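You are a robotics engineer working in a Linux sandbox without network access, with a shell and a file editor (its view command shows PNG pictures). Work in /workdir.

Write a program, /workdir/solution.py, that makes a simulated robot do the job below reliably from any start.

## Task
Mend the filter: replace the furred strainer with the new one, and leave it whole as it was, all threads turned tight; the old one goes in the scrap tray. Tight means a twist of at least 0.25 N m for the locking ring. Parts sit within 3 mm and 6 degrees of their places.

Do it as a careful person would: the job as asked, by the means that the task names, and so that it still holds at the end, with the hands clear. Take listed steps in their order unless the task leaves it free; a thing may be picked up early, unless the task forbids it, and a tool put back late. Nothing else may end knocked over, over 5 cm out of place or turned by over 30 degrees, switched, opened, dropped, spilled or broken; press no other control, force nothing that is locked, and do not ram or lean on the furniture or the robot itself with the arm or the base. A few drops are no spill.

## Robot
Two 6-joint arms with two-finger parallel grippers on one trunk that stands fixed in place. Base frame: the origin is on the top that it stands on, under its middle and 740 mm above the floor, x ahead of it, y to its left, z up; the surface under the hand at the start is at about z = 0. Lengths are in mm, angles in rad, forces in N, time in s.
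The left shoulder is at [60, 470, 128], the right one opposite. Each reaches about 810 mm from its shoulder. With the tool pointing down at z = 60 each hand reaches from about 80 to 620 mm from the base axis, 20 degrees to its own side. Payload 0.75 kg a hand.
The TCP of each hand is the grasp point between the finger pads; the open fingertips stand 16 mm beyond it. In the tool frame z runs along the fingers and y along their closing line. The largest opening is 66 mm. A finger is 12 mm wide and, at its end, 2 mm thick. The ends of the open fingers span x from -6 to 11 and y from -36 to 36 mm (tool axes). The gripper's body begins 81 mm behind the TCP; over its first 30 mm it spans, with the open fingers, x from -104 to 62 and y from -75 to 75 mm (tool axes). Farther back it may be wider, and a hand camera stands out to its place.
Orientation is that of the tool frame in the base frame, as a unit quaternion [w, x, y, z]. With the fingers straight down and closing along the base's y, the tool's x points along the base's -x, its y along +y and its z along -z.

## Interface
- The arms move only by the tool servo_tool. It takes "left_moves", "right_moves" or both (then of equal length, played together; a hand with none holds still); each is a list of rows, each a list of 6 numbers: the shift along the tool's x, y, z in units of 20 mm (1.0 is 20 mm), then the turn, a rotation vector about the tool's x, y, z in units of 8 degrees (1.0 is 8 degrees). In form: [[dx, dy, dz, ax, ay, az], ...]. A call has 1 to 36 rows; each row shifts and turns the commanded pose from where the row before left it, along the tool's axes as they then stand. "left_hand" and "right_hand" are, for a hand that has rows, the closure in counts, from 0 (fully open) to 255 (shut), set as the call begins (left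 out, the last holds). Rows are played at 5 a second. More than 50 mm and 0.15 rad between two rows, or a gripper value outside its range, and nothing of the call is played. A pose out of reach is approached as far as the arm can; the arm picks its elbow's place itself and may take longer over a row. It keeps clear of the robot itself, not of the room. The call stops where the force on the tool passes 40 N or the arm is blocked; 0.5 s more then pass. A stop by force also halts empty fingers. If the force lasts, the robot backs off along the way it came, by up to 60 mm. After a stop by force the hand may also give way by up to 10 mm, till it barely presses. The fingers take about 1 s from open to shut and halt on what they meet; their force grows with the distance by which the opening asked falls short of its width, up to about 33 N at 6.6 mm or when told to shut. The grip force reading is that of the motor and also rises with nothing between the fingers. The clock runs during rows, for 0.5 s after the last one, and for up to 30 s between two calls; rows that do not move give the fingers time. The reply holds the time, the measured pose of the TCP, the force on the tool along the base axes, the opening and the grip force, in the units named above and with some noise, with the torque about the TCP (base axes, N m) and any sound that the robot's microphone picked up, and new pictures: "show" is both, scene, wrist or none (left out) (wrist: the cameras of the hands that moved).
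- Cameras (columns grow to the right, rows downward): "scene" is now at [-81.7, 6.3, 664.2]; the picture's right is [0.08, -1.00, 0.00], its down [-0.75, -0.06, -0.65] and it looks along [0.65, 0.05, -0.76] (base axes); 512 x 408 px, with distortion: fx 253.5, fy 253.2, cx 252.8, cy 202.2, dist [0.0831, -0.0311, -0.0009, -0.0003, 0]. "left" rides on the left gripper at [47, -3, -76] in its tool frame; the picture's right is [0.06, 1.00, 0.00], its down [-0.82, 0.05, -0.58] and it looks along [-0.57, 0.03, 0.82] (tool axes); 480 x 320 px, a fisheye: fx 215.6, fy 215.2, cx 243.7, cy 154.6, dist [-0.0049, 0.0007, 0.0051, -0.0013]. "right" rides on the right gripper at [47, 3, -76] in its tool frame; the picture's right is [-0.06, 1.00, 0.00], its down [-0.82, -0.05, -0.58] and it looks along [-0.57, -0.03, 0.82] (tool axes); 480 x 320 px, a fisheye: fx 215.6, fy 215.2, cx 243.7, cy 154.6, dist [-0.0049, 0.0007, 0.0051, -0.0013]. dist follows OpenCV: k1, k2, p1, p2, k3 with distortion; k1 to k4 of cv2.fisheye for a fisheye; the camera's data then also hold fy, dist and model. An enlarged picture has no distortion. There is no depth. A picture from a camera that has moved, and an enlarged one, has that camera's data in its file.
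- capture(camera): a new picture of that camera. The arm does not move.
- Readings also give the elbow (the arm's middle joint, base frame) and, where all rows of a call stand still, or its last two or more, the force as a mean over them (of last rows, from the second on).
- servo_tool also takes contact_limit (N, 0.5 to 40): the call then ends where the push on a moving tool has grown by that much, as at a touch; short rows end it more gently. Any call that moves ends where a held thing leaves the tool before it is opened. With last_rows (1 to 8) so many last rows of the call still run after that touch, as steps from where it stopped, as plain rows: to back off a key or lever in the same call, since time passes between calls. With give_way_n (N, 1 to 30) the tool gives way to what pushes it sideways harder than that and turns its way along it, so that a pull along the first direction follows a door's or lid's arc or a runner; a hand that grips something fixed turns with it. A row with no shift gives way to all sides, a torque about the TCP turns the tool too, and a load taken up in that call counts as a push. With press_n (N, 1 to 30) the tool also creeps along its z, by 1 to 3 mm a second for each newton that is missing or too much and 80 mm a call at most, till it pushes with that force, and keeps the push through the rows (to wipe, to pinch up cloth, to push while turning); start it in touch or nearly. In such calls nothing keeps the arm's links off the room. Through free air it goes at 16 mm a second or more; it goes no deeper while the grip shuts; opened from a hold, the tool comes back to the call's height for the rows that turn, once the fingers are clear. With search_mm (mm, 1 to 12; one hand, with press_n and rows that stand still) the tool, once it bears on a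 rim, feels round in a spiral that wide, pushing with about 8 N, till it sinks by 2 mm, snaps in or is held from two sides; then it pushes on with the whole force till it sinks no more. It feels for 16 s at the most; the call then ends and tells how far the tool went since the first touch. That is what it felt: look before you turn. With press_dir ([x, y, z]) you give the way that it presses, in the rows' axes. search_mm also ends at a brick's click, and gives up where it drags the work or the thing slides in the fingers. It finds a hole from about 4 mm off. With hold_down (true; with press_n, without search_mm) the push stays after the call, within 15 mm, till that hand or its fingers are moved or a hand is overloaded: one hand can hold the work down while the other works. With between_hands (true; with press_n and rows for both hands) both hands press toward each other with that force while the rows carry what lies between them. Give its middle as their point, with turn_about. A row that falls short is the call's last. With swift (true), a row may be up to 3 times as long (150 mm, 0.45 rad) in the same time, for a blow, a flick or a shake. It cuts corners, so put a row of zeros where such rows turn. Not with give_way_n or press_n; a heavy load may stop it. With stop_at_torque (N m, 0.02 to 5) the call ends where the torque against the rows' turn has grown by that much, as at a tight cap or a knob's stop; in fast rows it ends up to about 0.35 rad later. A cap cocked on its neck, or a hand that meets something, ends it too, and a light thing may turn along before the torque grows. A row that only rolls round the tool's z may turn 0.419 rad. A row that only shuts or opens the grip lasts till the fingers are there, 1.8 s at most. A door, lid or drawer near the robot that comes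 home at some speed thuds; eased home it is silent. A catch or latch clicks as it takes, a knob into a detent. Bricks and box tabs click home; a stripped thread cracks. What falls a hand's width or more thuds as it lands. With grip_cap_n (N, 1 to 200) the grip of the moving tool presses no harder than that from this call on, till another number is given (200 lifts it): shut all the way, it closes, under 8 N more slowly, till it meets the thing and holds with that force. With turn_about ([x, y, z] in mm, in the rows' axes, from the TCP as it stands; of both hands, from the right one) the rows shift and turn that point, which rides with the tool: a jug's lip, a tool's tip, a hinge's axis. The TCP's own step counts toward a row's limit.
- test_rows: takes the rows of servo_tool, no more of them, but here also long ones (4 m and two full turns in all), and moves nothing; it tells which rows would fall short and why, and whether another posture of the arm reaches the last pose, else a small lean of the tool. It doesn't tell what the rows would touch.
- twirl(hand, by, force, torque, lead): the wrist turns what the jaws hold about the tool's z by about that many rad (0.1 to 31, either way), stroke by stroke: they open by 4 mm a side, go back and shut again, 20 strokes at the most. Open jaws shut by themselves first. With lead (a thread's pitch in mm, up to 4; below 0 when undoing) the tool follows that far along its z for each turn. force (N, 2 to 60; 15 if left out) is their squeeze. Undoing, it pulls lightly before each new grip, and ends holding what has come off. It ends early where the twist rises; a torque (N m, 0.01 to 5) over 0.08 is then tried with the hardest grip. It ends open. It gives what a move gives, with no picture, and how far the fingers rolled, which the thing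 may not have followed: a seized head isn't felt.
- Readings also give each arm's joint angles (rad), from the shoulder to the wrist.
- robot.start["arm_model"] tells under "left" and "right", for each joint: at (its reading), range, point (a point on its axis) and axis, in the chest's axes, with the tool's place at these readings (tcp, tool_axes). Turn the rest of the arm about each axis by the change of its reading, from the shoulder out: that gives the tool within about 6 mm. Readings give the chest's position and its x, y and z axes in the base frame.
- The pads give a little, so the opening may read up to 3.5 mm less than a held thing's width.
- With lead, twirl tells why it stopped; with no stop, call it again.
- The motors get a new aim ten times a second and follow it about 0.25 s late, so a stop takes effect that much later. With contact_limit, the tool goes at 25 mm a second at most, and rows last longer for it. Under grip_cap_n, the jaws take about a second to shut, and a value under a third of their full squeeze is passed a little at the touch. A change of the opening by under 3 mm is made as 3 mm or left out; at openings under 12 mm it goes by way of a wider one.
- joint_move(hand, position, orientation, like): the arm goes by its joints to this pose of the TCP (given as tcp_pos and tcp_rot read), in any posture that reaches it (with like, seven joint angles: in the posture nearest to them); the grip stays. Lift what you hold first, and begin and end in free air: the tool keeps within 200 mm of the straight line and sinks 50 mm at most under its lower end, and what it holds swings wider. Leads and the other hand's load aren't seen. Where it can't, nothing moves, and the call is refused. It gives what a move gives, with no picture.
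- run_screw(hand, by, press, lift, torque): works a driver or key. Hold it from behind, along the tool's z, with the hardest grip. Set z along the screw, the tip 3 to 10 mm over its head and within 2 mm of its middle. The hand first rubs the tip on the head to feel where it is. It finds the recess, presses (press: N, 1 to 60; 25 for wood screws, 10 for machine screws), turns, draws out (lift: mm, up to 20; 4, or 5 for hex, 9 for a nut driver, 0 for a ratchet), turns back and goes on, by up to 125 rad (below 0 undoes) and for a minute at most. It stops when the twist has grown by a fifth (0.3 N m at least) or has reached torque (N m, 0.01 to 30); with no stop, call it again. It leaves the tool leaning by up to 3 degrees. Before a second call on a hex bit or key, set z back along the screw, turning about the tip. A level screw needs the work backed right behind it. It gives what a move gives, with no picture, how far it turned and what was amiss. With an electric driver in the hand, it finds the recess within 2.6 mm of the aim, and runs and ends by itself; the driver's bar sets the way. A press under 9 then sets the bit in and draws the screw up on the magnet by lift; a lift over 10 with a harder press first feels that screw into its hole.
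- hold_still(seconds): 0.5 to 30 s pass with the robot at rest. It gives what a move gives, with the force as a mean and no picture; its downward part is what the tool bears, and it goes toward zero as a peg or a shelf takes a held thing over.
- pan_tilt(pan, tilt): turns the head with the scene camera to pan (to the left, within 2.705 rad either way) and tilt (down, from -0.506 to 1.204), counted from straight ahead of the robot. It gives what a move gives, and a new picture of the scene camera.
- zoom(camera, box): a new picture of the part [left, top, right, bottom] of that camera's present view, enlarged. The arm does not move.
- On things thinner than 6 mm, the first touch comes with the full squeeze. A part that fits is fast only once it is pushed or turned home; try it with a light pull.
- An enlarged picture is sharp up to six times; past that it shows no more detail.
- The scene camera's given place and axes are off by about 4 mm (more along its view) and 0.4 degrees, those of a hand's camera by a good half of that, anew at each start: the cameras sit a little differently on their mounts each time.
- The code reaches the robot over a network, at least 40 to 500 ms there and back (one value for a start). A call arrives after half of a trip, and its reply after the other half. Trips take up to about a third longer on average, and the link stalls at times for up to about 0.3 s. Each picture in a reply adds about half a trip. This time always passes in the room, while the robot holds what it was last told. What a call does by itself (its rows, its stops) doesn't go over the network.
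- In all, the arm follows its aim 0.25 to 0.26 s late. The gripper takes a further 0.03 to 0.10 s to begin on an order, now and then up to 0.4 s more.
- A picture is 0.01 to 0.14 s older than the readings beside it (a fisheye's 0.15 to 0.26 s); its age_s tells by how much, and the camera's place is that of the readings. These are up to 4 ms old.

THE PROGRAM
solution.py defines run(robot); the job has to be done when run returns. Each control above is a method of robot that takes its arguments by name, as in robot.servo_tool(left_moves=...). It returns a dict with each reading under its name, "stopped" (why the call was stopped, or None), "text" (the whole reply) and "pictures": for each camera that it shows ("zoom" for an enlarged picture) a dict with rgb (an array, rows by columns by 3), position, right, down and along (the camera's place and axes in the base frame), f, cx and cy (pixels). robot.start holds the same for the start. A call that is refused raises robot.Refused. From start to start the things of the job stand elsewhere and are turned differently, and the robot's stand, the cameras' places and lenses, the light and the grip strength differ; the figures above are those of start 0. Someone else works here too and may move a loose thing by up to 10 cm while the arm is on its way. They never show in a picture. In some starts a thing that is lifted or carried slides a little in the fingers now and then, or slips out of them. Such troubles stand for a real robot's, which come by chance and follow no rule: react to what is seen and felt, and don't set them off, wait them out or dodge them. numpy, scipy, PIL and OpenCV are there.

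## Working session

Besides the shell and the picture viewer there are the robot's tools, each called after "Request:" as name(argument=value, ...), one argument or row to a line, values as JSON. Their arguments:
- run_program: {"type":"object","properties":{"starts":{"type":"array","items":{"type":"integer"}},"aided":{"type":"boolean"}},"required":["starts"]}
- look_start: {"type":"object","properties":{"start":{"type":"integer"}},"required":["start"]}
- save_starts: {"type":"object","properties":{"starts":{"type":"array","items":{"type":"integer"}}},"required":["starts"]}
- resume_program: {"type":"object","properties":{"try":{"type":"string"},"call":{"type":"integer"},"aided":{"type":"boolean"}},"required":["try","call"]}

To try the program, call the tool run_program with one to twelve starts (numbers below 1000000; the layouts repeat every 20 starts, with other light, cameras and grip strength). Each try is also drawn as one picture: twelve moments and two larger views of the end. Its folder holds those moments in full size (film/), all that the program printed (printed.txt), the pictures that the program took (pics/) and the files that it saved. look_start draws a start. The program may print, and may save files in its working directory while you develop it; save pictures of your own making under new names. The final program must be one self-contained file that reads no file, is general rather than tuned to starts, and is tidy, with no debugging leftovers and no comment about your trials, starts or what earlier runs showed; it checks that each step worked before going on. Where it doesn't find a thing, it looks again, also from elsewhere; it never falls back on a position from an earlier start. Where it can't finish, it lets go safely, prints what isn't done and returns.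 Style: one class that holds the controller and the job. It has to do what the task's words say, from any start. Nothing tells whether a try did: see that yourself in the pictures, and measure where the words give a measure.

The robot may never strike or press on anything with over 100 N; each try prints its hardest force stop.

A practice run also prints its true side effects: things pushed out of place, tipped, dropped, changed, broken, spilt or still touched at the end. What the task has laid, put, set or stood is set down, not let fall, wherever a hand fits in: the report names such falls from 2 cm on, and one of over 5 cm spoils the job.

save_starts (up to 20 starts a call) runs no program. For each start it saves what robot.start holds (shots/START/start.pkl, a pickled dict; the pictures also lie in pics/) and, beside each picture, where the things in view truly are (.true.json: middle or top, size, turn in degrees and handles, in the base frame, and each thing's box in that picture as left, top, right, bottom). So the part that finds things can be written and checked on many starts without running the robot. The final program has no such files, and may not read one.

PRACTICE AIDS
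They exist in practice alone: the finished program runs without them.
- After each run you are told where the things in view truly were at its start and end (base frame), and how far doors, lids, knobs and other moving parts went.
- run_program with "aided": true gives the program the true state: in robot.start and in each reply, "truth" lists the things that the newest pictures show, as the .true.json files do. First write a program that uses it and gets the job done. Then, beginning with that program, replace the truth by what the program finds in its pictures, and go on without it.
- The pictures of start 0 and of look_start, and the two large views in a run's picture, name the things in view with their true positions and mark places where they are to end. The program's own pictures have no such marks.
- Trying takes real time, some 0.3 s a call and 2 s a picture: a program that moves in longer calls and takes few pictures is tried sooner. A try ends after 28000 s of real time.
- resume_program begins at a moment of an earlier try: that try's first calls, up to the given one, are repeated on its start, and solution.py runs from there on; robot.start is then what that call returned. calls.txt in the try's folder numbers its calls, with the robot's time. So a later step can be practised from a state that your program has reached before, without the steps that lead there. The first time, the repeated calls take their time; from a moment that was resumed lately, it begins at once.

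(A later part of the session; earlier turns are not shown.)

```bash
cd /workdir && ls && ls dev runs && cat dev/core.py
```

```text
dev
pics
runs
shots
solution.py
start0
dev:
base.py
base2.py
core.py
dbg.py
e1.py
e2.py
e3.py
e4.py
e5.py
e6.py
e7.py
e8.py
e9.py
fit0.py
kin.py
mont.py
mount.pkl
plot.py
vis0.py

runs:
002_start0
003_start0
004_start0
005_start0
006_start0
006_start12
006_start6
007_start6
008_start6
009_start6
010_start6
011_start6
import cv2
import numpy as np
from scipy.ndimage import gaussian_filter1d, map_coordinates
from scipy.optimize import least_squares
from scipy.spatial.transform import Rotation

HANDS = ("left", "right")
JOINTS = [0, 1, 3, 4, 5, 6]
UP = np.array([0.0, 0.0, 1.0])
POINTING_DOWN = np.diag([-1.0, 1.0, -1.0])
FRICTION_LAG = np.array([5.0, 12.0, 9.0, 2.0, 2.0, 2.0]) * 1e-3
FINGER_EDGES = (((7.0, -0.16, 16.05), (-0.5, -0.22, 15.96)),
                ((-3.0, 0.16, 12.3), (-18.6, 4.53, -30.0)),
                ((12.3, 11.02, -5.0), (8.6, 2.64, 14.0)))
FINGER_HULL = np.array([[-3, -1, 17], [10, -1, 17], [10, 4, 17], [-3, 4, 17],
                        [-27, 5, -50], [20, 5, -50], [22, 36, -50], [-27, 36, -50]], float)


def turn(vector):
    return cv2.Rodrigues(np.asarray(vector, float))[0]


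def turn_of(matrix):
    return Rotation.from_matrix(matrix).as_rotvec()


def unit(v):
    return v / np.linalg.norm(v, axis=-1, keepdims=True)


def frame(position=(0, 0, 0), axes=np.eye(3)):
    pose = np.eye(4)
    pose[:3, :3], pose[:3, 3] = axes, position
    return pose


def moved(pose, points):
    return np.asarray(points, float) @ pose[:3, :3].T + pose[:3, 3]


def nudged(pose, x):
    """The pose shifted by x[:3] (mm) and turned by x[3:] (hundredths of a rad) in its own axes."""
    return pose @ frame(x[:3], turn(np.asarray(x[3:]) / 100))


def gap(a, b):
    """Shift and turn, in outer axes, that lead from pose a to pose b."""
    return np.r_[b[:3, 3] - a[:3, 3], turn_of(b[:3, :3] @ a[:3, :3].T)]


inverse = np.linalg.inv


def camera_pose(picture):
    axes = np.array([picture["right"], picture["down"], picture["along"]], float).T
    return frame(picture["position"], Rotation.from_matrix(axes).as_matrix())


def project(picture, points):
    """Pixels of points that are given in the camera's axes."""
    x, y, z = np.moveaxis(points, -1, 0)
    k = picture.get("dist")
    if picture.get("model") == "fisheye":
        r = np.hypot(x, y) + 1e-9
        t = np.arctan2(r, z)
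        g = t * np.polyval([k[3], k[2], k[1], k[0], 1], t * t) / r
        a, b = x * g, y * g
    else:
        a, b = x / np.maximum(z, 1.0), y / np.maximum(z, 1.0)
        if k is not None:
            r2 = np.minimum(a * a + b * b, 2.5)
            g = np.polyval([k[4], k[1], k[0], 1], r2)
            a, b = (a * g + 2 * k[2] * a * b + k[3] * (r2 + 2 * a * a),
                    b * g + k[2] * (r2 + 2 * b * b) + 2 * k[3] * a * b)
    return np.stack([a * picture["f"] + picture["cx"], b * picture.get("fy", picture["f"]) + picture["cy"]], -1)


def plate_outline(eye, n=24):
    half, height, r = (70.0, 55.0), 10.0, 2.0
    parts = []
    for axis, sign in ((0, 1), (0, -1), (1, 1), (1, -1)):
        out, along = sign * np.eye(3)[axis], np.eye(3)[1 - axis]
        near = eye @ out > half[axis]
        line = out * (half[axis] - r) + UP * (r if near else height - r)
        line = line + np.linspace(-1, 1, n)[:, None] * along * (half[1 - axis] - 6)
        normal = unit(np.cross(along, line - eye))
        normal *= np.sign(normal @ (out - UP if near else out + UP))[:, None]
        parts.append(np.stack([line + r * normal, np.tile(along, (n, 1)), normal], 1))
    return np.concatenate(parts)


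def circle_outline(eye, r, z, side=0, n=48):
    a = np.arange(n) * 2 * np.pi / n
    out = np.c_[np.cos(a), np.sin(a), 0 * a]
    points = out * r + UP * z
    keep = side * ((eye - points) * out).sum(1) >= 0
    return np.stack([points, np.cross(UP, out), out], 1)[keep]


def hidden(eye, points, r, low, high):
    ray = points - eye
    rise = np.where(np.abs(ray[:, 2]) < 1e-9, 1e-9, ray[:, 2])
    a, b = np.sort(np.clip([(low - eye[2]) / rise, (high - eye[2]) / rise], 0, 1), axis=0)
    t = np.clip(-(ray[:, :2] @ eye[:2]) / ((ray[:, :2] ** 2).sum(1) + 1e-9), a, b)
    return (b > a) & (np.linalg.norm(eye[:2] + t[:, None] * ray[:, :2], axis=1) < r)


def find_edges(image, pixels, normals, reach):
    """For each pixel, how far along its normal the image falls most steeply, and how steeply."""
    steps = np.arange(-reach - 3, reach + 3.01, 0.5)
    line = pixels[:, None] + steps[:, None] * normals[:, None]
    across = (normals[:, ::-1] * [-1, 1])[:, None]
    profile = np.mean([map_coordinates(image, np.moveaxis(line + side * across, -1, 0)[::-1], order=1, mode="nearest")
                       for side in (-1.5, 0, 1.5)], axis=0)
    fall = -2 * gaussian_filter1d(profile, 2.0, axis=1, order=1)[:, 6:-6]
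    best = np.clip(fall.argmax(1), 1, fall.shape[1] - 2)
    a, b, c = (fall[np.arange(len(best)), best + i] for i in (-1, 0, 1))
    return steps[6 + best] + 0.25 * np.clip((a - c) / (a - 2 * b + c - 1e-12), -2, 2), b


def blueness(picture):
    rgb = cv2.GaussianBlur(picture["rgb"].astype(np.float32), (0, 0), 0.6)
    return 3 * (rgb[..., 2] - rgb[..., 1]) / (rgb.sum(2) + 30)


def darkness(picture):
    return -cv2.GaussianBlur(picture["rgb"].astype(np.float32).mean(2), (0, 0), 0.6) / 600


def fit_outline(picture, pose, outline, reaches, prior, blocked=None):
    """Refine the pose of a thing in the camera's axes. outline(eye, reach) lists (image, edge points)."""
    size = np.array(picture["rgb"].shape[1::-1])
    x = np.zeros(6)
    for reach in reaches:
        now = nudged(pose, x)
        px = max(2, int(round(reach * picture["f"] / 500)))
        found, wanted = [], 0
        for image, edge in outline(inverse(now)[:3, 3], reach):
            at, ahead, out = (project(picture, moved(now, edge[:, 0] + 0.1 * d)) for d in (0, edge[:, 1], edge[:, 2]))
            normal = unit(ahead - at + 1e-12)[:, ::-1] * [-1, 1]
            normal *= np.sign(((out - at) * normal).sum(1))[:, None]
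            keep = (at > 4).all(1) & (at < size - 5).all(1)
            if blocked is not None:
                keep[keep] = ~blocked[at[keep, 1].astype(int), at[keep, 0].astype(int)]
            if keep.any():
                shift, steep = find_edges(image, at[keep], normal[keep], px)
                rows = np.c_[edge[keep, 0], normal[keep], at[keep] + shift[:, None] * normal[keep]]
                found.append(rows[steep > 0.006])
                wanted += keep.sum()
        found = np.concatenate(found) if found else np.zeros((0, 7))
        if len(found) < 10:
            return pose, 0, 0.0

        def misses(y):
            return ((project(picture, moved(nudged(pose, y), found[:, :3])) - found[:, 5:]) * found[:, 3:5]).sum(1)

        scale = max(0.4, px / 8)

        def cost(y):
            m = misses(y)
            return np.r_[np.sign(m) * np.sqrt(np.log1p((m / scale) ** 2)), y / prior]

        x = least_squares(cost, x, method="lm", max_nfev=200, xtol=1e-4, ftol=1e-4).x
    good = int((np.abs(misses(x)) < 0.8).sum())
    picture.setdefault("marks", []).append((project(picture, moved(nudged(pose, x), found[:, :3])), found[:, 5:]))
    return nudged(pose, x), good, good / wanted


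class Core:
    def __init__(self, robot):
        self.robot = robot
        self.reading = start = robot.start
        chest = frame(start["chest position"], np.array(start["chest axes"]).T)
        self.arm, self.mount, self.lens = {}, {}, dict(start["pictures"])
        self.offset, self.aim, self.way, self.lag, self.doubt = {}, {}, {}, {}, {}
        for hand in HANDS:
            model = start["arm_model"][hand]
            axes = Rotation.from_matrix(np.array(model["tool_axes"]).T).as_matrix()
            self.arm[hand] = dict(at=np.array(model["at"])[JOINTS], range=np.array(model["range"])[JOINTS],
                                  point=moved(chest, np.array(model["point"])[JOINTS]),
                                  axis=unit(np.array(model["axis"])[JOINTS] @ chest[:3, :3].T),
                                  tool=chest @ frame(model["tcp"], axes))
            self.mount[hand] = inverse(self.read_pose(hand)) @ camera_pose(self.lens[hand])
            self.offset[hand] = np.zeros(6)
            self.way[hand] = np.zeros(6)
            self.lag[hand] = np.c_[np.zeros(6), FRICTION_LAG]
            self.doubt[hand] = np.array([np.diag([5e-3, 0.3 * lag]) ** 2 for lag in FRICTION_LAG])
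            self.aim[hand] = self.joints(hand)
        self.head = None

    # ---- kinematics ----

    def forward(self, hand, q, jacobian=False):
        arm, pose, points, axes = self.arm[hand], np.eye(4), [], []
        for point, axis, angle in zip(arm["point"], arm["axis"], q - arm["at"]):
            points.append(moved(pose, point))
            axes.append(pose[:3, :3] @ axis)
            step = turn(axis * angle)
            pose = pose @ frame(point - step @ point, step)
        pose = pose @ arm["tool"]
        if jacobian:
            return pose, np.r_[np.cross(axes, pose[:3, 3] - points).T, np.transpose(axes)]
        return pose

    def backward(self, hand, goal, q):
        """Joint angles near q for the pose, and by how much they miss it."""
        weight = np.array([1, 1, 1, 200, 200, 200.0])
        for _ in range(60):
            pose, jacobian = self.forward(hand, q, True)
            miss, jacobian = gap(pose, goal) * weight, jacobian * weight[:, None]
            size = np.linalg.norm(miss)
            if size < 0.01:
                break
            step = np.linalg.solve(jacobian.T @ jacobian + np.eye(6) * (1 + size), jacobian.T @ miss)
            q = np.clip(q + step * min(1, 0.4 / np.abs(step).max()), *self.arm[hand]["range"].T)
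        return q, size

    def read_pose(self, hand):
        w, x, y, z = self.reading[hand + "_tcp_rot"]
        return frame(self.reading[hand + "_tcp_pos"], Rotation.from_quat([x, y, z, w]).as_matrix())

    def joints(self, hand):
        q = np.array(self.reading[hand + "_joint angles"])[JOINTS]
        pose, jacobian = self.forward(hand, q, True)
        jacobian = jacobian[:3]
        miss = self.read_pose(hand)[:3, 3] - pose[:3, 3]
        return q + jacobian.T @ np.linalg.solve(jacobian @ jacobian.T + np.eye(3) * 5e3, miss) + self.offset[hand]

    def pose(self, hand):
        return self.forward(hand, self.joints(hand))

    def opening(self, hand):
        return self.reading[hand + "_opening"]

    # ---- motion ----

    def call(self, name, **arguments):
        reply = getattr(self.robot, name)(**arguments)
        if "left_tcp_pos" in reply:
            self.reading = reply
        return reply

    def rows_to(self, hand, aims):
        rows, q = [], self.aim[hand]
        pose = self.forward(hand, q)
        for aim in aims:
            span = gap(pose, self.forward(hand, aim))
            n = int(max(np.linalg.norm(span[:3]) / 40, np.linalg.norm(span[3:]) / 0.13, np.abs(aim - q).max() / 0.2)) + 1
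            for i in range(n):
                last, pose = pose, self.forward(hand, q + (aim - q) * (i + 1) / n)
                step = gap(np.eye(4), inverse(last) @ pose)
                rows.append([float(v) for v in np.r_[step[:3] / 20, step[3:] / np.radians(8)]])
            q = aim
        self.aim[hand] = q
        return rows

    def send(self, hand, rows, grip=None, **options):
        if grip is not None:
            options[hand + "_hand"] = int(grip)
        for i in range(0, len(rows), 36):
            reply = self.call("servo_tool", **{hand + "_moves": rows[i:i + 36]}, **options)
            if reply["stopped"]:
                self.forget_aim(hand)
                return reply["stopped"]
        return None

    def forget_aim(self, hand):
        self.aim[hand] = self.joints(hand) - self.offset[hand]
        self.way[hand] = np.zeros(6)
        self.doubt[hand][:, 0, 0] += 1e-2 ** 2

    def follow(self, hand, path, free=True, **options):
        """Lead the joints through the path, aiming ahead of each by what its friction holds back."""
        lag, begin = self.lag[hand], self.joints(hand)
        q, aim, aims, driven = begin, self.aim[hand], [], np.zeros(6, bool)
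        for goal in path:
            going = np.abs(goal - q) > 5e-4
            self.way[hand] = np.where(going, np.sign(goal - q), self.way[hand])
            q = np.where(going, goal, q)
            aim = np.where(going, q - self.offset[hand] + lag[:, 0] + self.way[hand] * lag[:, 1], aim)
            aims.append(aim)
            driven |= going
        stopped = self.send(hand, self.rows_to(hand, aims), **options)
        if free and not stopped:
            trail = self.aim[hand] - (self.joints(hand) - self.offset[hand])
            drift = 2e-3 + 0.02 * np.abs(q - begin)[:5].max()
            for j in np.flatnonzero(driven):
                doubt = self.doubt[hand][j] + np.diag([drift, 0.3 * drift * FRICTION_LAG[j] / 1e-2]) ** 2
                h = np.array([1, self.way[hand][j]])
                gain = doubt @ h / (h @ doubt @ h + 1e-3 ** 2)
                lag[j] += gain * (trail[j] - h @ lag[j])
                lag[j, 1] = np.clip(lag[j, 1], 0.3 * FRICTION_LAG[j], 2.0 * FRICTION_LAG[j])
                self.doubt[hand][j] = doubt - np.outer(gain, h @ doubt)
        return stopped

    def line(self, hand, goals, step=20.0):
        """Joint path along straight lines through the poses."""
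        q, path = self.joints(hand), []
        pose = self.forward(hand, q)
        for goal in goals:
            span = gap(pose, goal)
            n = int(max(np.linalg.norm(span[:3]) / step, np.linalg.norm(span[3:]) / 0.1)) + 1
            for t in np.arange(1, n + 1) / n:
                q, miss = self.backward(hand, frame(pose[:3, 3] + t * span[:3], turn(t * span[3:]) @ pose[:3, :3]), q)
                assert miss < 1, ("out of reach", goal, miss)
                path.append(q)
            pose = goal
        return path

    def go(self, hand, *goals, step=25.0, **options):
        return self.follow(hand, self.line(hand, goals, step), **options)

    def settle(self, hand, goal, within=0.6, tip=0.0, rounds=10):
        """Bring the tool's point `tip` (along z) to rest at its goal."""
        point = np.array([0, 0, tip]) if np.isscalar(tip) else tip
        for i in range(rounds):
            pose = self.pose(hand)
            miss = moved(goal, point) - moved(pose, point)
            lean = np.linalg.norm(gap(pose, goal)[3:])
            if np.linalg.norm(miss * [1, 1, 0.5]) < within and lean < 0.014:
                break
            if lean < 0.012:
                q = self.joints(hand)
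                _, jacobian = self.forward(hand, q, True)
                lever = jacobian[:3, :3] + np.cross(jacobian[3:, :3].T, pose[:3, :3] @ point).T
                q[:3] += lever.T @ np.linalg.solve(lever @ lever.T + np.eye(3) * 300, miss)
                self.follow(hand, [q])
            else:
                self.go(hand, goal)
        self.debug("settle", i, miss.round(2), round(np.degrees(lean), 2))

    def heading(self, hand, place):
        way = np.asarray(place)[:2] - self.arm[hand]["point"][0, :2]
        return np.arctan2(way[1], way[0])

    def tool_at(self, hand, place, lean=0.0, roll=0.0):
        axes = turn(UP * self.heading(hand, place)) @ turn([0, -lean, 0]) @ POINTING_DOWN @ turn(UP * roll)
        return frame(place, axes)

    def grip(self, hand, width, **options):
        count = int(np.clip(round(255 * (1 - width / 66)), 0, 255))
        self.send(hand, [[0.0] * 6], grip=count, **options)
        return self.opening(hand)

    # ---- vision ----

    def enlarge(self, camera, points, margin=8):
        """An enlarged picture of points that are given in the camera's axes."""
        lens = self.lens[camera]
        size = lens["rgb"].shape[1::-1]
        pixels = project(lens, points)
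        low, high = np.clip(pixels.min(0) - margin, 0, size), np.clip(pixels.max(0) + margin, 0, size)
        return self.call("zoom", camera=camera, box=[int(v) for v in (*low, *high)])["pictures"]["zoom"]

    def calibrate_mount(self, hand):
        edges = []
        for a, b in np.array(FINGER_EDGES):
            points = np.linspace(a, b, 14) + [0, self.opening(hand) / 2, 0]
            edges.append(np.stack([points, np.tile(unit(b - a), (14, 1)), np.zeros((14, 3))], 1))
        edges[0][:, 2], edges[1][:, 2], edges[2][:, 2] = [0, -1, 0], [0, -1, 0], [1, 0, 0]
        edge = np.concatenate(edges)
        edge = np.r_[edge, edge * [1, -1, 1]]
        seen = inverse(self.mount[hand])
        picture = self.enlarge(hand, moved(seen, edge[:, 0]), 14)
        image = darkness(picture)
        fitted, good, share = fit_outline(picture, seen, lambda eye, reach: [(image, edge)], (35, 20, 8, 4, 3),
                                          np.array([4, 4, 4, 0.25, 0.25, 0.25]))
        self.debug("mount", hand, gap(self.mount[hand], inverse(fitted)) * [1, 1, 1, 57, 57, 57], good, share, picture=picture)
        self.mount[hand] = inverse(fitted)

    def finger_mask(self, hand, picture):
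        mask = np.zeros(picture["rgb"].shape[:2], np.uint8)
        for side in (1, -1):
            hull = (FINGER_HULL + [0, self.opening(hand) / 2, 0]) * [1, side, 1]
            pixels = project(picture, moved(inverse(self.mount[hand]), hull))
            cv2.fillConvexPoly(mask, cv2.convexHull(np.clip(pixels, -5e3, 5e3).astype(np.int32)), 1)
        return mask > 0

    def look(self, hand, top=155, cap=False, rough=False):
        seen = inverse(self.pose(hand) @ self.mount[hand]) @ self.head
        corners = [[x, y, 5] for x in (-70, 70) for y in (-55, 55)] + [[0, 0, 140 if cap else 60]]
        picture = self.enlarge(hand, moved(seen, corners), 20 if rough else 8)
        image = blueness(picture)

        def outline(eye, reach):
            edge = plate_outline(eye)
            edge = edge[~(hidden(eye, edge[:, 0], 23, 50, top) | hidden(eye, edge[:, 0], 32, 10, 76))]
            return [(image, edge)] + ([(image, circle_outline(eye, 13, 142, -1))] if cap and reach <= 15 else [])

        fitted, good, share = fit_outline(picture, seen, outline, (60, 30, 15, 8, 4, 3) if rough else (15, 8, 4, 3),
                                          np.array([30, 30, 30, 5, 5, 5]) if rough else np.array([5, 5, 5, 1, 1, 1]),
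                                          self.finger_mask(hand, picture))
        pose = self.head @ inverse(self.mount[hand] @ fitted)
        self.debug("look", hand, gap(self.pose(hand), pose) * [1, 1, 1, 57, 57, 57], good, share, picture=picture)
        q = self.joints(hand)
        self.offset[hand] += self.backward(hand, pose, q)[0] - q
        return picture
```

```bash
cd /workdir && cat dev/dbg.py && cat dev/e8.py && cat dev/e9.py && cat dev/mont.py && cat dev/plot.py
```

```text
import pickle, os
np.set_printoptions(precision=2, suppress=True, linewidth=170)
class Dbg:
    ncall = 0; npic = 0; truth = None
    def debug(self, *a, picture=None):
        tag = ''
        if picture is not None:
            I = cv2.resize(picture['rgb'][:, :, ::-1], None, fx=1.5, fy=1.5, interpolation=cv2.INTER_CUBIC)
            for m, t in picture.get('marks', []):
                for q in t: cv2.circle(I, tuple(int(x) for x in (q * 1.5 + .25).round()), 1, (0, 255, 0), -1)
                for q in m: cv2.circle(I, tuple(int(x) for x in (q * 1.5 + .25).round()), 1, (0, 0, 255), -1)
            os.makedirs('dbg', exist_ok=True); self.npic += 1
            tag = 'dbg/%03d_%d.jpg' % (self.ncall, self.npic); cv2.imwrite(tag, I, [1, 90])
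        print('[%d]' % self.ncall, *[round(x, 2) if isinstance(x, float) else x for x in a], tag)
    def call(self, name, **k):
        r = super().call(name, **k); self.ncall += 1
        for t in r.get('truth') or []: self.truth[t['name']] = t
        if r.get('stopped'): print('[%d] STOPPED' % self.ncall, name, r['stopped'])
        extra = [l for l in r['text'].split('\n') if l and not l.startswith(('clock', 'left', 'right', 'chest', 'head pan')) and 'f, cx and cy' not in l]
        if extra: print('[%d] TEXT' % self.ncall, name, extra)
        return r
    def rep(self, h, tag=''):
        p = self.pose(h); r = self.reading
        print('[%d]' % self.ncall, tag, 'p', p[:3, 3] - (np.r_[self.head[:2, 3], 0] if self.head is not None else 0), 'z', np.degrees(p[:2, 2]), 'q6 %.2f' % self.joints(h)[5], 'F', r[h + '_contact_force'], 'M', r[h + '_moment'], 'op', r[h + '_opening'], r[h + '_finger_force'])
    def tr(self, *names):
        for t in self.reading.get('truth', []):
            if any(n in t['name'] for n in names): print('    T', t['name'], t.get('centre'), 'yaw', t.get('yaw'), 'tilt', t.get('tilt'), t.get('foot_top_z'))
    def checkpoint(self, name):
        pickle.dump({k: v for k, v in self.__dict__.items() if k != 'robot'}, open(name + '.pkl', 'wb'))
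        print('CHECKPOINT', name, 'call', self.ncall)
    @classmethod
    def restore(cls, robot, path):
        s = cls.__new__(cls); s.__dict__.update(pickle.load(open('/workdir/runs/' + path + '.pkl', 'rb'))); s.robot = robot
        return s
    @classmethod
    def fresh(cls, robot):
        s = cls(robot); s.truth = {t['name']: t for t in robot.start.get('truth', [])}
        return s
    def side(self, h=None, P=None, r=60):
        """scene zoom round the filter or P"""
        P = self.head[:3, 3] + [0, 0, 100] if P is None else np.array(P, float)
        pts = P + np.array([[0, 0, r * 1.5], [0, 0, -r * 1.5], [r, r, 0], [-r, -r, 0], [r, -r, 0], [-r, r, 0]])
        cam = camera_pose(self.lens['scene']) if h is None else self.pose(h) @ self.mount[h]
        return self.enlarge(h or 'scene', moved(inverse(cam), pts), 2)
class D(Dbg,Core):
    def at(d,h,c,psi=0,back=0,lean=np.radians(35)):
        c=np.array(c,float)
        R=turn(UP*(d.heading(h,c)+psi))
        axes=R@turn([0,-lean,0])@POINTING_DOWN
        return frame(c-axes@[3,0,11+back],axes)
    def ax(d,z): return np.r_[d.head[:2,3],z]
def run(robot):
    d=D.restore(robot,'009_start6/s11'); h='right'
    d.go(h,*[d.at(h,d.ax(64),p) for p in np.linspace(.9,0,10)])
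    d.go(h,d.at(h,d.ax(90),back=10),d.at(h,d.ax(125),back=0)); d.look(h,cap=True)
    d.settle(h,d.at(h,d.ax(125)),.8); d.look(h,cap=True);d.settle(h,d.at(h,d.ax(125)),.8);d.rep(h)
    d.grip(h,0); d.rep(h,'shut'); d.tr('ring','bowl','head','cap','furred')
    for z in (128,132,138,150,170,200,225):
        d.go(h,d.at(h,d.ax(z)),free=z>140,step=6); d.rep(h,z); d.side('left',d.ax(z/2+50),r=55); d.tr('ring','bowl','cap','furred')
    d.checkpoint('lifted')
    d.side(h,d.ax(120),r=60)
    spot=np.array([130,-130,0.])
    d.go(h,d.at(h,spot+UP*225),d.at(h,spot+UP*100))
    for z in (90,84,80,76,72,68,64):
        d.go(h,d.at(h,spot+UP*z),free=z>83,step=4); d.rep(h,z); d.side(None,spot+UP*50); d.tr('ring','bowl')
    d.side(h,spot+UP*40,r=50)
    d.grip(h,66); d.go(h,d.at(h,spot+UP*72,back=60)); d.side(h,spot+UP*40,r=50);d.tr('ring','bowl')
    d.go(h,d.at(h,spot+UP*200,back=30))
    d.checkpoint('parked')
class D(Dbg,Core):
    def at(d,h,c,psi=0,back=0,lean=np.radians(35)):
        c=np.array(c,float)
        R=turn(UP*(d.heading(h,c)+psi))
        axes=R@turn([0,-lean,0])@POINTING_DOWN
        return frame(c-axes@[3,0,11+back],axes)
    def ax(d,z): return np.r_[d.head[:2,3],z]
def run(robot):
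    d=D.restore(robot,'010_start6/parked'); h='right'
    d.go(h,d.at(h,d.ax(200),back=30),d.at(h,d.ax(160),back=20)); d.look(h,cap=True,top=140)
    d.settle(h,d.at(h,d.ax(139)),.8); d.look(h,cap=True,top=140);d.settle(h,d.at(h,d.ax(139)),.8);d.rep(h)
    d.side('left',d.ax(125),r=20)
    d.grip(h,0); d.rep(h,'shut')
    for z in (141,144,148,155,170):
        d.go(h,d.at(h,d.ax(z)),free=False,step=3); d.rep(h,z); d.side('left',d.ax(135),r=25); d.tr('cap','furred')
    d.side(h,d.ax(150),r=20)
    d.checkpoint('capoff')
    spot=np.array([210,-140,0.])
    d.go(h,d.at(h,spot+UP*170),d.at(h,spot+UP*30));d.go(h,d.at(h,spot+UP*9),step=3);d.rep(h);d.side(None,spot,r=30); d.tr('cap')
    d.grip(h,50); d.go(h,d.at(h,spot+UP*9,back=40)); d.side(h,spot,r=20);d.tr('cap')
    d.go(h,d.at(h,spot+UP*170),d.at(h,d.ax(160),back=20),grip=0);d.look(h,top=140)
    d.settle(h,d.at(h,d.ax(115)),.8); d.look(h,top=140);d.settle(h,d.at(h,d.ax(115)),.8);d.rep(h)
    d.grip(h,0); d.rep(h,'shut')
    for z in (117,120,124,130,150):
        d.go(h,d.at(h,d.ax(z)),free=False,step=3); d.rep(h,z); d.side('left',d.ax(70),r=25); d.tr('head','furred')
    d.side(h,d.ax(90),r=35)
    d.checkpoint('oldoff')
import sys
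from PIL import Image, ImageDraw
def mont(fs,out,cols=3,scale=1.0):
    ims=[Image.open(f).convert('RGB') for f in fs]
    ims=[i.resize((int(i.width*scale),int(i.height*scale)),Image.LANCZOS) if scale!=1 else i for i in ims]
    w=max(i.width for i in ims);h=max(i.height for i in ims)
    cols=min(cols,len(ims))
    W=Image.new('RGB',(w*cols,h*((len(ims)+cols-1)//cols)))
    for k,(i,f) in enumerate(zip(ims,fs)):
        W.paste(i,(w*(k%cols),h*(k//cols)))
        ImageDraw.Draw(W).text((w*(k%cols)+3,h*(k//cols)+3),f.split('/')[-1][:-4],fill=(255,255,0),stroke_width=1,stroke_fill=(0,0,0))
    W.save(out)
if __name__=='__main__':
    mont(sys.argv[4:],sys.argv[1],int(sys.argv[2]),float(sys.argv[3]))
import numpy as np, cv2
COL=[(200,0,0),(0,150,0),(0,0,220),(180,0,180),(0,150,180),(80,80,80)]
def panel(series,w=380,h=280,title='',dots=True):
    I=np.full((h,w,3),255,np.uint8)
    X=np.concatenate([s[0] for s in series]);Y=np.concatenate([s[1] for s in series])
    x0,x1,y0,y1=X.min(),X.max()+1e-9,Y.min(),Y.max()+1e-9
    f=lambda x,y:(int(35+(x-x0)/(x1-x0)*(w-45)),int(h-20-(y-y0)/(y1-y0)*(h-40)))
    if y0<0<y1: cv2.line(I,f(x0,0),f(x1,0),(200,200,200))
    for k,(x,y) in enumerate(series):
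        P=[f(a,b) for a,b in zip(x,y)]
        cv2.polylines(I,[np.array(P)],False,COL[k%6],1,cv2.LINE_AA)
        if dots:
            for p in P: cv2.circle(I,p,2,COL[k%6],-1)
    t=lambda s,p:cv2.putText(I,s,p,0,.4,(0,0,0),1,cv2.LINE_AA)
    t(title,(60,12));t('%.3g'%y1,(0,24));t('%.3g'%y0,(0,h-22));t('%.3g'%x0,(30,h-5));t('%.3g'%x1,(w-40,h-5))
    return I
def grid(ps,cols,out):
    while len(ps)%cols: ps.append(np.zeros_like(ps[0]))
    cv2.imwrite(out,np.vstack([np.hstack(ps[i:i+cols]) for i in range(0,len(ps),cols)]))
```

View /workdir/start0/pics/000_scene.png

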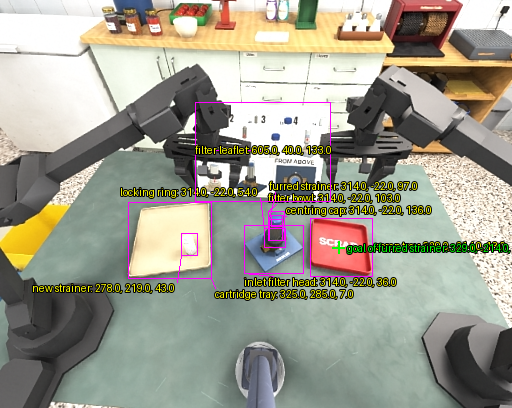

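```bash
cd /workdir && ls runs/011_start6 runs/011_start6/* | head -80 && cat runs/011_start6/printed.txt | head -100 && cat shots/0/pics/000_scene.true.json && cat shots/0/pics/000_scene.json
```

```text
runs/011_start6/calls.txt
runs/011_start6/capoff.pkl
runs/011_start6/film.png
runs/011_start6/printed.txt
runs/011_start6/solution.py

runs/011_start6:
calls.txt
capoff.pkl
dbg
film
film.png
pics
printed.txt
solution.py

runs/011_start6/dbg:
128_11.jpg
139_12.jpg
163_13.jpg

runs/011_start6/film:
00_194s.png
01_205s.png
02_205s.png
03_217s.png
04_228s.png
05_228s.png
06_241s.png
07_241s.png
08_255s.png
09_269s.png
10_269s.png
11_276s.png

runs/011_start6/pics:
160_zoom.json
160_zoom.png
172_zoom.json
172_zoom.png
176_zoom.json
176_zoom.png
179_zoom.json
179_zoom.png
182_zoom.json
182_zoom.png
184_zoom.json
184_zoom.png
186_zoom.json
186_zoom.png
188_zoom.json
188_zoom.png
189_zoom.json
189_zoom.png
192_zoom.json
192_zoom.png
196_zoom.json
196_zoom.png
198_zoom.json
198_zoom.png
[128] look right [ 0.23  0.07 -0.18  0.15  0.08  0.3 ] 54 1.0 dbg/128_11.jpg
[138] settle 9 [-0.52  0.56  2.35] 0.4 
[139] look right [ 0.11 -0.48 -0.34 -0.02 -0.04 -0.03] 35 0.7 dbg/139_12.jpg
[142] settle 3 [-0.45  0.32 -0.89] 0.68 
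[142]  p [ -1.18  -3.82 150.62] z [14.42 30.02] q6 0.01 F [-0.9, -2.9, 0.0] M [-0.06, -0.01, 0.02] op 65.9 0.0
[144] shut p [ -2.23  -2.91 151.03] z [14.15 30.11] q6 0.01 F [-1.3, -3.0, -0.2] M [0.08, -0.01, -0.01] op 24.5 33.0
[145] 141 p [ -2.5   -3.03 151.55] z [13.73 29.89] q6 0.00 F [-2.4, -3.4, -0.5] M [0.05, -0.01, -0.04] op 24.5 32.6
    T centring cap [269.0, -14.0, 136.0] yaw -103.0 tilt 1 [129.0, 144.0]
    T furred strainer [270.0, -14.0, 97.0] yaw -103.0 tilt 1 [58.0, 137.0]
[147] 144 p [ -2.1   -3.71 154.75] z [13.72 29.96] q6 -0.00 F [0.0, 0.9, -2.1] M [0.12, 0.02, 0.0] op 24.5 33.1
    T centring cap [269.0, -14.0, 139.0] yaw -103.0 tilt 1 [131.0, 147.0]
    T furred strainer [270.0, -14.0, 97.0] yaw -103.0 tilt 1 [58.0, 136.0]
[149] 148 p [ -1.87  -4.37 159.6 ] z [13.85 29.87] q6 0.00 F [0.1, 0.1, -2.8] M [0.05, -0.07, 0.04] op 24.5 32.8
    T centring cap [270.0, -15.0, 144.0] yaw -103.0 tilt 1 [136.0, 152.0]
    T furred strainer [270.0, -14.0, 97.0] yaw -103.0 tilt 1 [58.0, 136.0]
[151] 155 p [ -2.14  -4.   166.32] z [13.94 29.99] q6 0.00 F [0.6, 0.8, -3.7] M [0.06, 0.04, 0.0] op 24.5 32.6
    T centring cap [269.0, -15.0, 151.0] yaw -103.0 tilt 1 [143.0, 158.0]
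    T furred strainer [270.0, -14.0, 97.0] yaw -103.0 tilt 1 [58.0, 136.0]
[153] 170 p [ -0.56  -2.59 180.85] z [13.7  30.07] q6 -0.01 F [0.0, 1.0, -2.9] M [0.09, -0.05, -0.06] op 24.5 32.7
    T centring cap [271.0, -13.0, 165.0] yaw -102.0 tilt 1 [158.0, 173.0]
    T furred strainer [270.0, -14.0, 97.0] yaw -103.0 tilt 1 [58.0, 136.0]
CHECKPOINT capoff call 155
[157]  p [ -60.23 -121.45   32.95] z [14.47 31.86] q6 0.06 F [-3.6, -7.9, 22.9] M [0.4, 1.66, 0.66] op 24.5 33.1
    T centring cap [211.0, -133.0, 18.0] yaw -103.0 tilt 2 [10.0, 26.0]
    T centring cap [215.0, -124.0, 8.0] yaw -103.0 tilt 0 [0.0, 15.0]
[163] look right [-5.36 -2.11 -1.82  0.16 -0.18 -0.14] 69 0.92 dbg/163_13.jpg
Traceback (most recent call last):
  File "solution.py", line 464, in run
    d.settle(h,d.at(h,d.ax(115)),.8); d.look(h,top=140);d.settle(h,d.at(h,d.ax(115)),.8);d.rep(h)
    ~~~~~~~~^^^^^^^^^^^^^^^^^^^^^^^^
  File "solution.py", line 329, in settle
    self.go(hand, goal)
    ~~~~~~~^^^^^^^^^^^^
  File "solution.py", line 311, in go
    return self.follow(hand, self.line(hand, goals, step), **options)
                             ~~~~~~~~~^^^^^^^^^^^^^^^^^^^
  File "solution.py", line 305, in line
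    assert miss < 1, ("out of reach", goal, miss)
           ^^^^^^^^
AssertionError: ('out of reach', array([[ -0.35,  -0.91,   0.24, 270.38],
       [ -0.74,   0.42,   0.52, -17.49],
       [ -0.57,   0.  ,  -0.82, 125.73],
       [  0.  ,   0.  ,   0.  ,   1.  ]]), np.float64(12.764140433016935))
{"time_s": 0.0, "things": [{"name": "inlet filter head", "centre": [314.0, -22.0, 36.0], "size": [140.0, 110.0, 71.0], "yaw": -52.0, "tilt": 0, "foot_top_z": [0.0, 71.0], "box": [244, 225, 303, 273]}, {"name": "new strainer", "centre": [278.0, 219.0, 43.0], "size": [30.0, 30.0, 78.0], "yaw": -78.0, "tilt": 0, "foot_top_z": [4.0, 82.0], "box": [181, 233, 197, 255]}, {"name": "centring cap", "centre": [314.0, -22.0, 136.0], "size": [26.0, 26.0, 15.0], "yaw": -52.0, "tilt": 0, "foot_top_z": [128.0, 143.0], "box": [271, 215, 282, 226]}, {"name": "filter bowl", "centre": [314.0, -22.0, 103.0], "size": [47.0, 47.0, 98.0], "yaw": -52.0, "tilt": 0, "foot_top_z": [54.0, 152.0], "box": [268, 211, 284, 240]}, {"name": "locking ring", "centre": [314.0, -22.0, 54.0], "size": [58.0, 58.0, 19.0], "yaw": -52.0, "tilt": 0, "foot_top_z": [45.0, 64.0], "box": [264, 228, 285, 247]}, {"name": "furred strainer", "centre": [314.0, -22.0, 97.0], "size": [30.0, 30.0, 78.0], "yaw": -52.0, "tilt": 0, "foot_top_z": [58.0, 136.0], "box": [269, 219, 282, 240]}, {"name": "scrap", "top": [329.0, -214.0, 4.0], "size": [154.0, 154.0], "yaw": -96.0}, {"name": "scrap tray", "centre": [329.0, -214.0, 13.0], "size": [160.0, 160.0, 25.0], "yaw": -96.0, "tilt": 0, "foot_top_z": [0.0, 25.0], "box": [310, 218, 372, 276]}, {"name": "cartridge tray", "centre": [325.0, 285.0, 7.0], "size": [220.0, 240.0, 14.0], "yaw": -78.0, "tilt": 0, "foot_top_z": [0.0, 14.0], "box": [128, 202, 211, 278]}, {"name": "filter leaflet", "centre":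 [605.0, 40.0, 133.0], "size": [420.0, 193.0, 265.0], "yaw": -90.0, "tilt": 0, "foot_top_z": [0.0, 265.0], "box": [195, 102, 330, 201]}]}{"position": [-81.7, 6.3, 664.2], "right": [0.0808, -0.9967, 0.0], "down": [-0.7549, -0.0612, -0.653], "along": [0.6509, 0.0528, -0.7574], "f": 253.5, "cx": 252.8, "cy": 202.2, "fy": 253.2, "dist": [0.0831, -0.0311, -0.0009, -0.0003, 0], "model": "radial", "age_s": 0.092}
```

```bash
cd /workdir && python3 dev/mont.py /tmp/a.png 4 0.8 runs/011_start6/pics/*.png && python3 dev/mont.py /tmp/b.png 4 0.8 runs/010_start6/pics/*.png; ls runs/010_start6/pics runs/009_start6/pics runs/008_start6/pics pics| head -120
```

```text
pics:

runs/008_start6/pics:
000_left.json
000_left.png
000_right.json
000_right.png
000_scene.json
000_scene.png
002_zoom.json
002_zoom.png
003_zoom.json
003_zoom.png
006_zoom.json
006_zoom.png
008_zoom.json
008_zoom.png
009_zoom.json
009_zoom.png
012_zoom.json
012_zoom.png
014_zoom.json
014_zoom.png
017_zoom.json
017_zoom.png
019_zoom.json
019_zoom.png
021_zoom.json
021_zoom.png
022_scene.json
022_scene.png
023_scene.json
023_scene.png
024_scene.json
024_scene.png
025_scene.json
025_scene.png
026_scene.json
026_scene.png
027_scene.json
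027_scene.png
028_scene.json
028_scene.png
029_scene.json
029_scene.png
030_scene.json
030_scene.png
031_scene.json
031_scene.png
032_scene.json
032_scene.png
033_scene.json
033_scene.png
034_scene.json
034_scene.png
035_zoom.json
035_zoom.png

runs/009_start6/pics:
020_zoom.json
020_zoom.png
029_zoom.json
029_zoom.png
036_zoom.json
036_zoom.png
043_zoom.json
043_zoom.png
050_zoom.json
050_zoom.png
057_zoom.json
057_zoom.png
064_zoom.json
064_zoom.png
071_zoom.json
071_zoom.png
081_zoom.json
081_zoom.png
088_zoom.json
088_zoom.png
094_zoom.json
094_zoom.png
100_zoom.json
100_zoom.png
106_zoom.json
106_zoom.png

runs/010_start6/pics:
108_zoom.json
108_zoom.png
112_zoom.json
112_zoom.png
116_zoom.json
116_zoom.png
121_zoom.json
121_zoom.png
123_zoom.json
123_zoom.png
126_zoom.json
126_zoom.png
128_zoom.json
128_zoom.png
130_zoom.json
130_zoom.png
132_zoom.json
132_zoom.png
134_zoom.json
134_zoom.png
135_zoom.json
135_zoom.png
139_zoom.json
139_zoom.png
141_zoom.json
141_zoom.png
143_zoom.json
143_zoom.png
145_zoom.json
145_zoom.png
147_zoom.json
147_zoom.png
149_zoom.json
```

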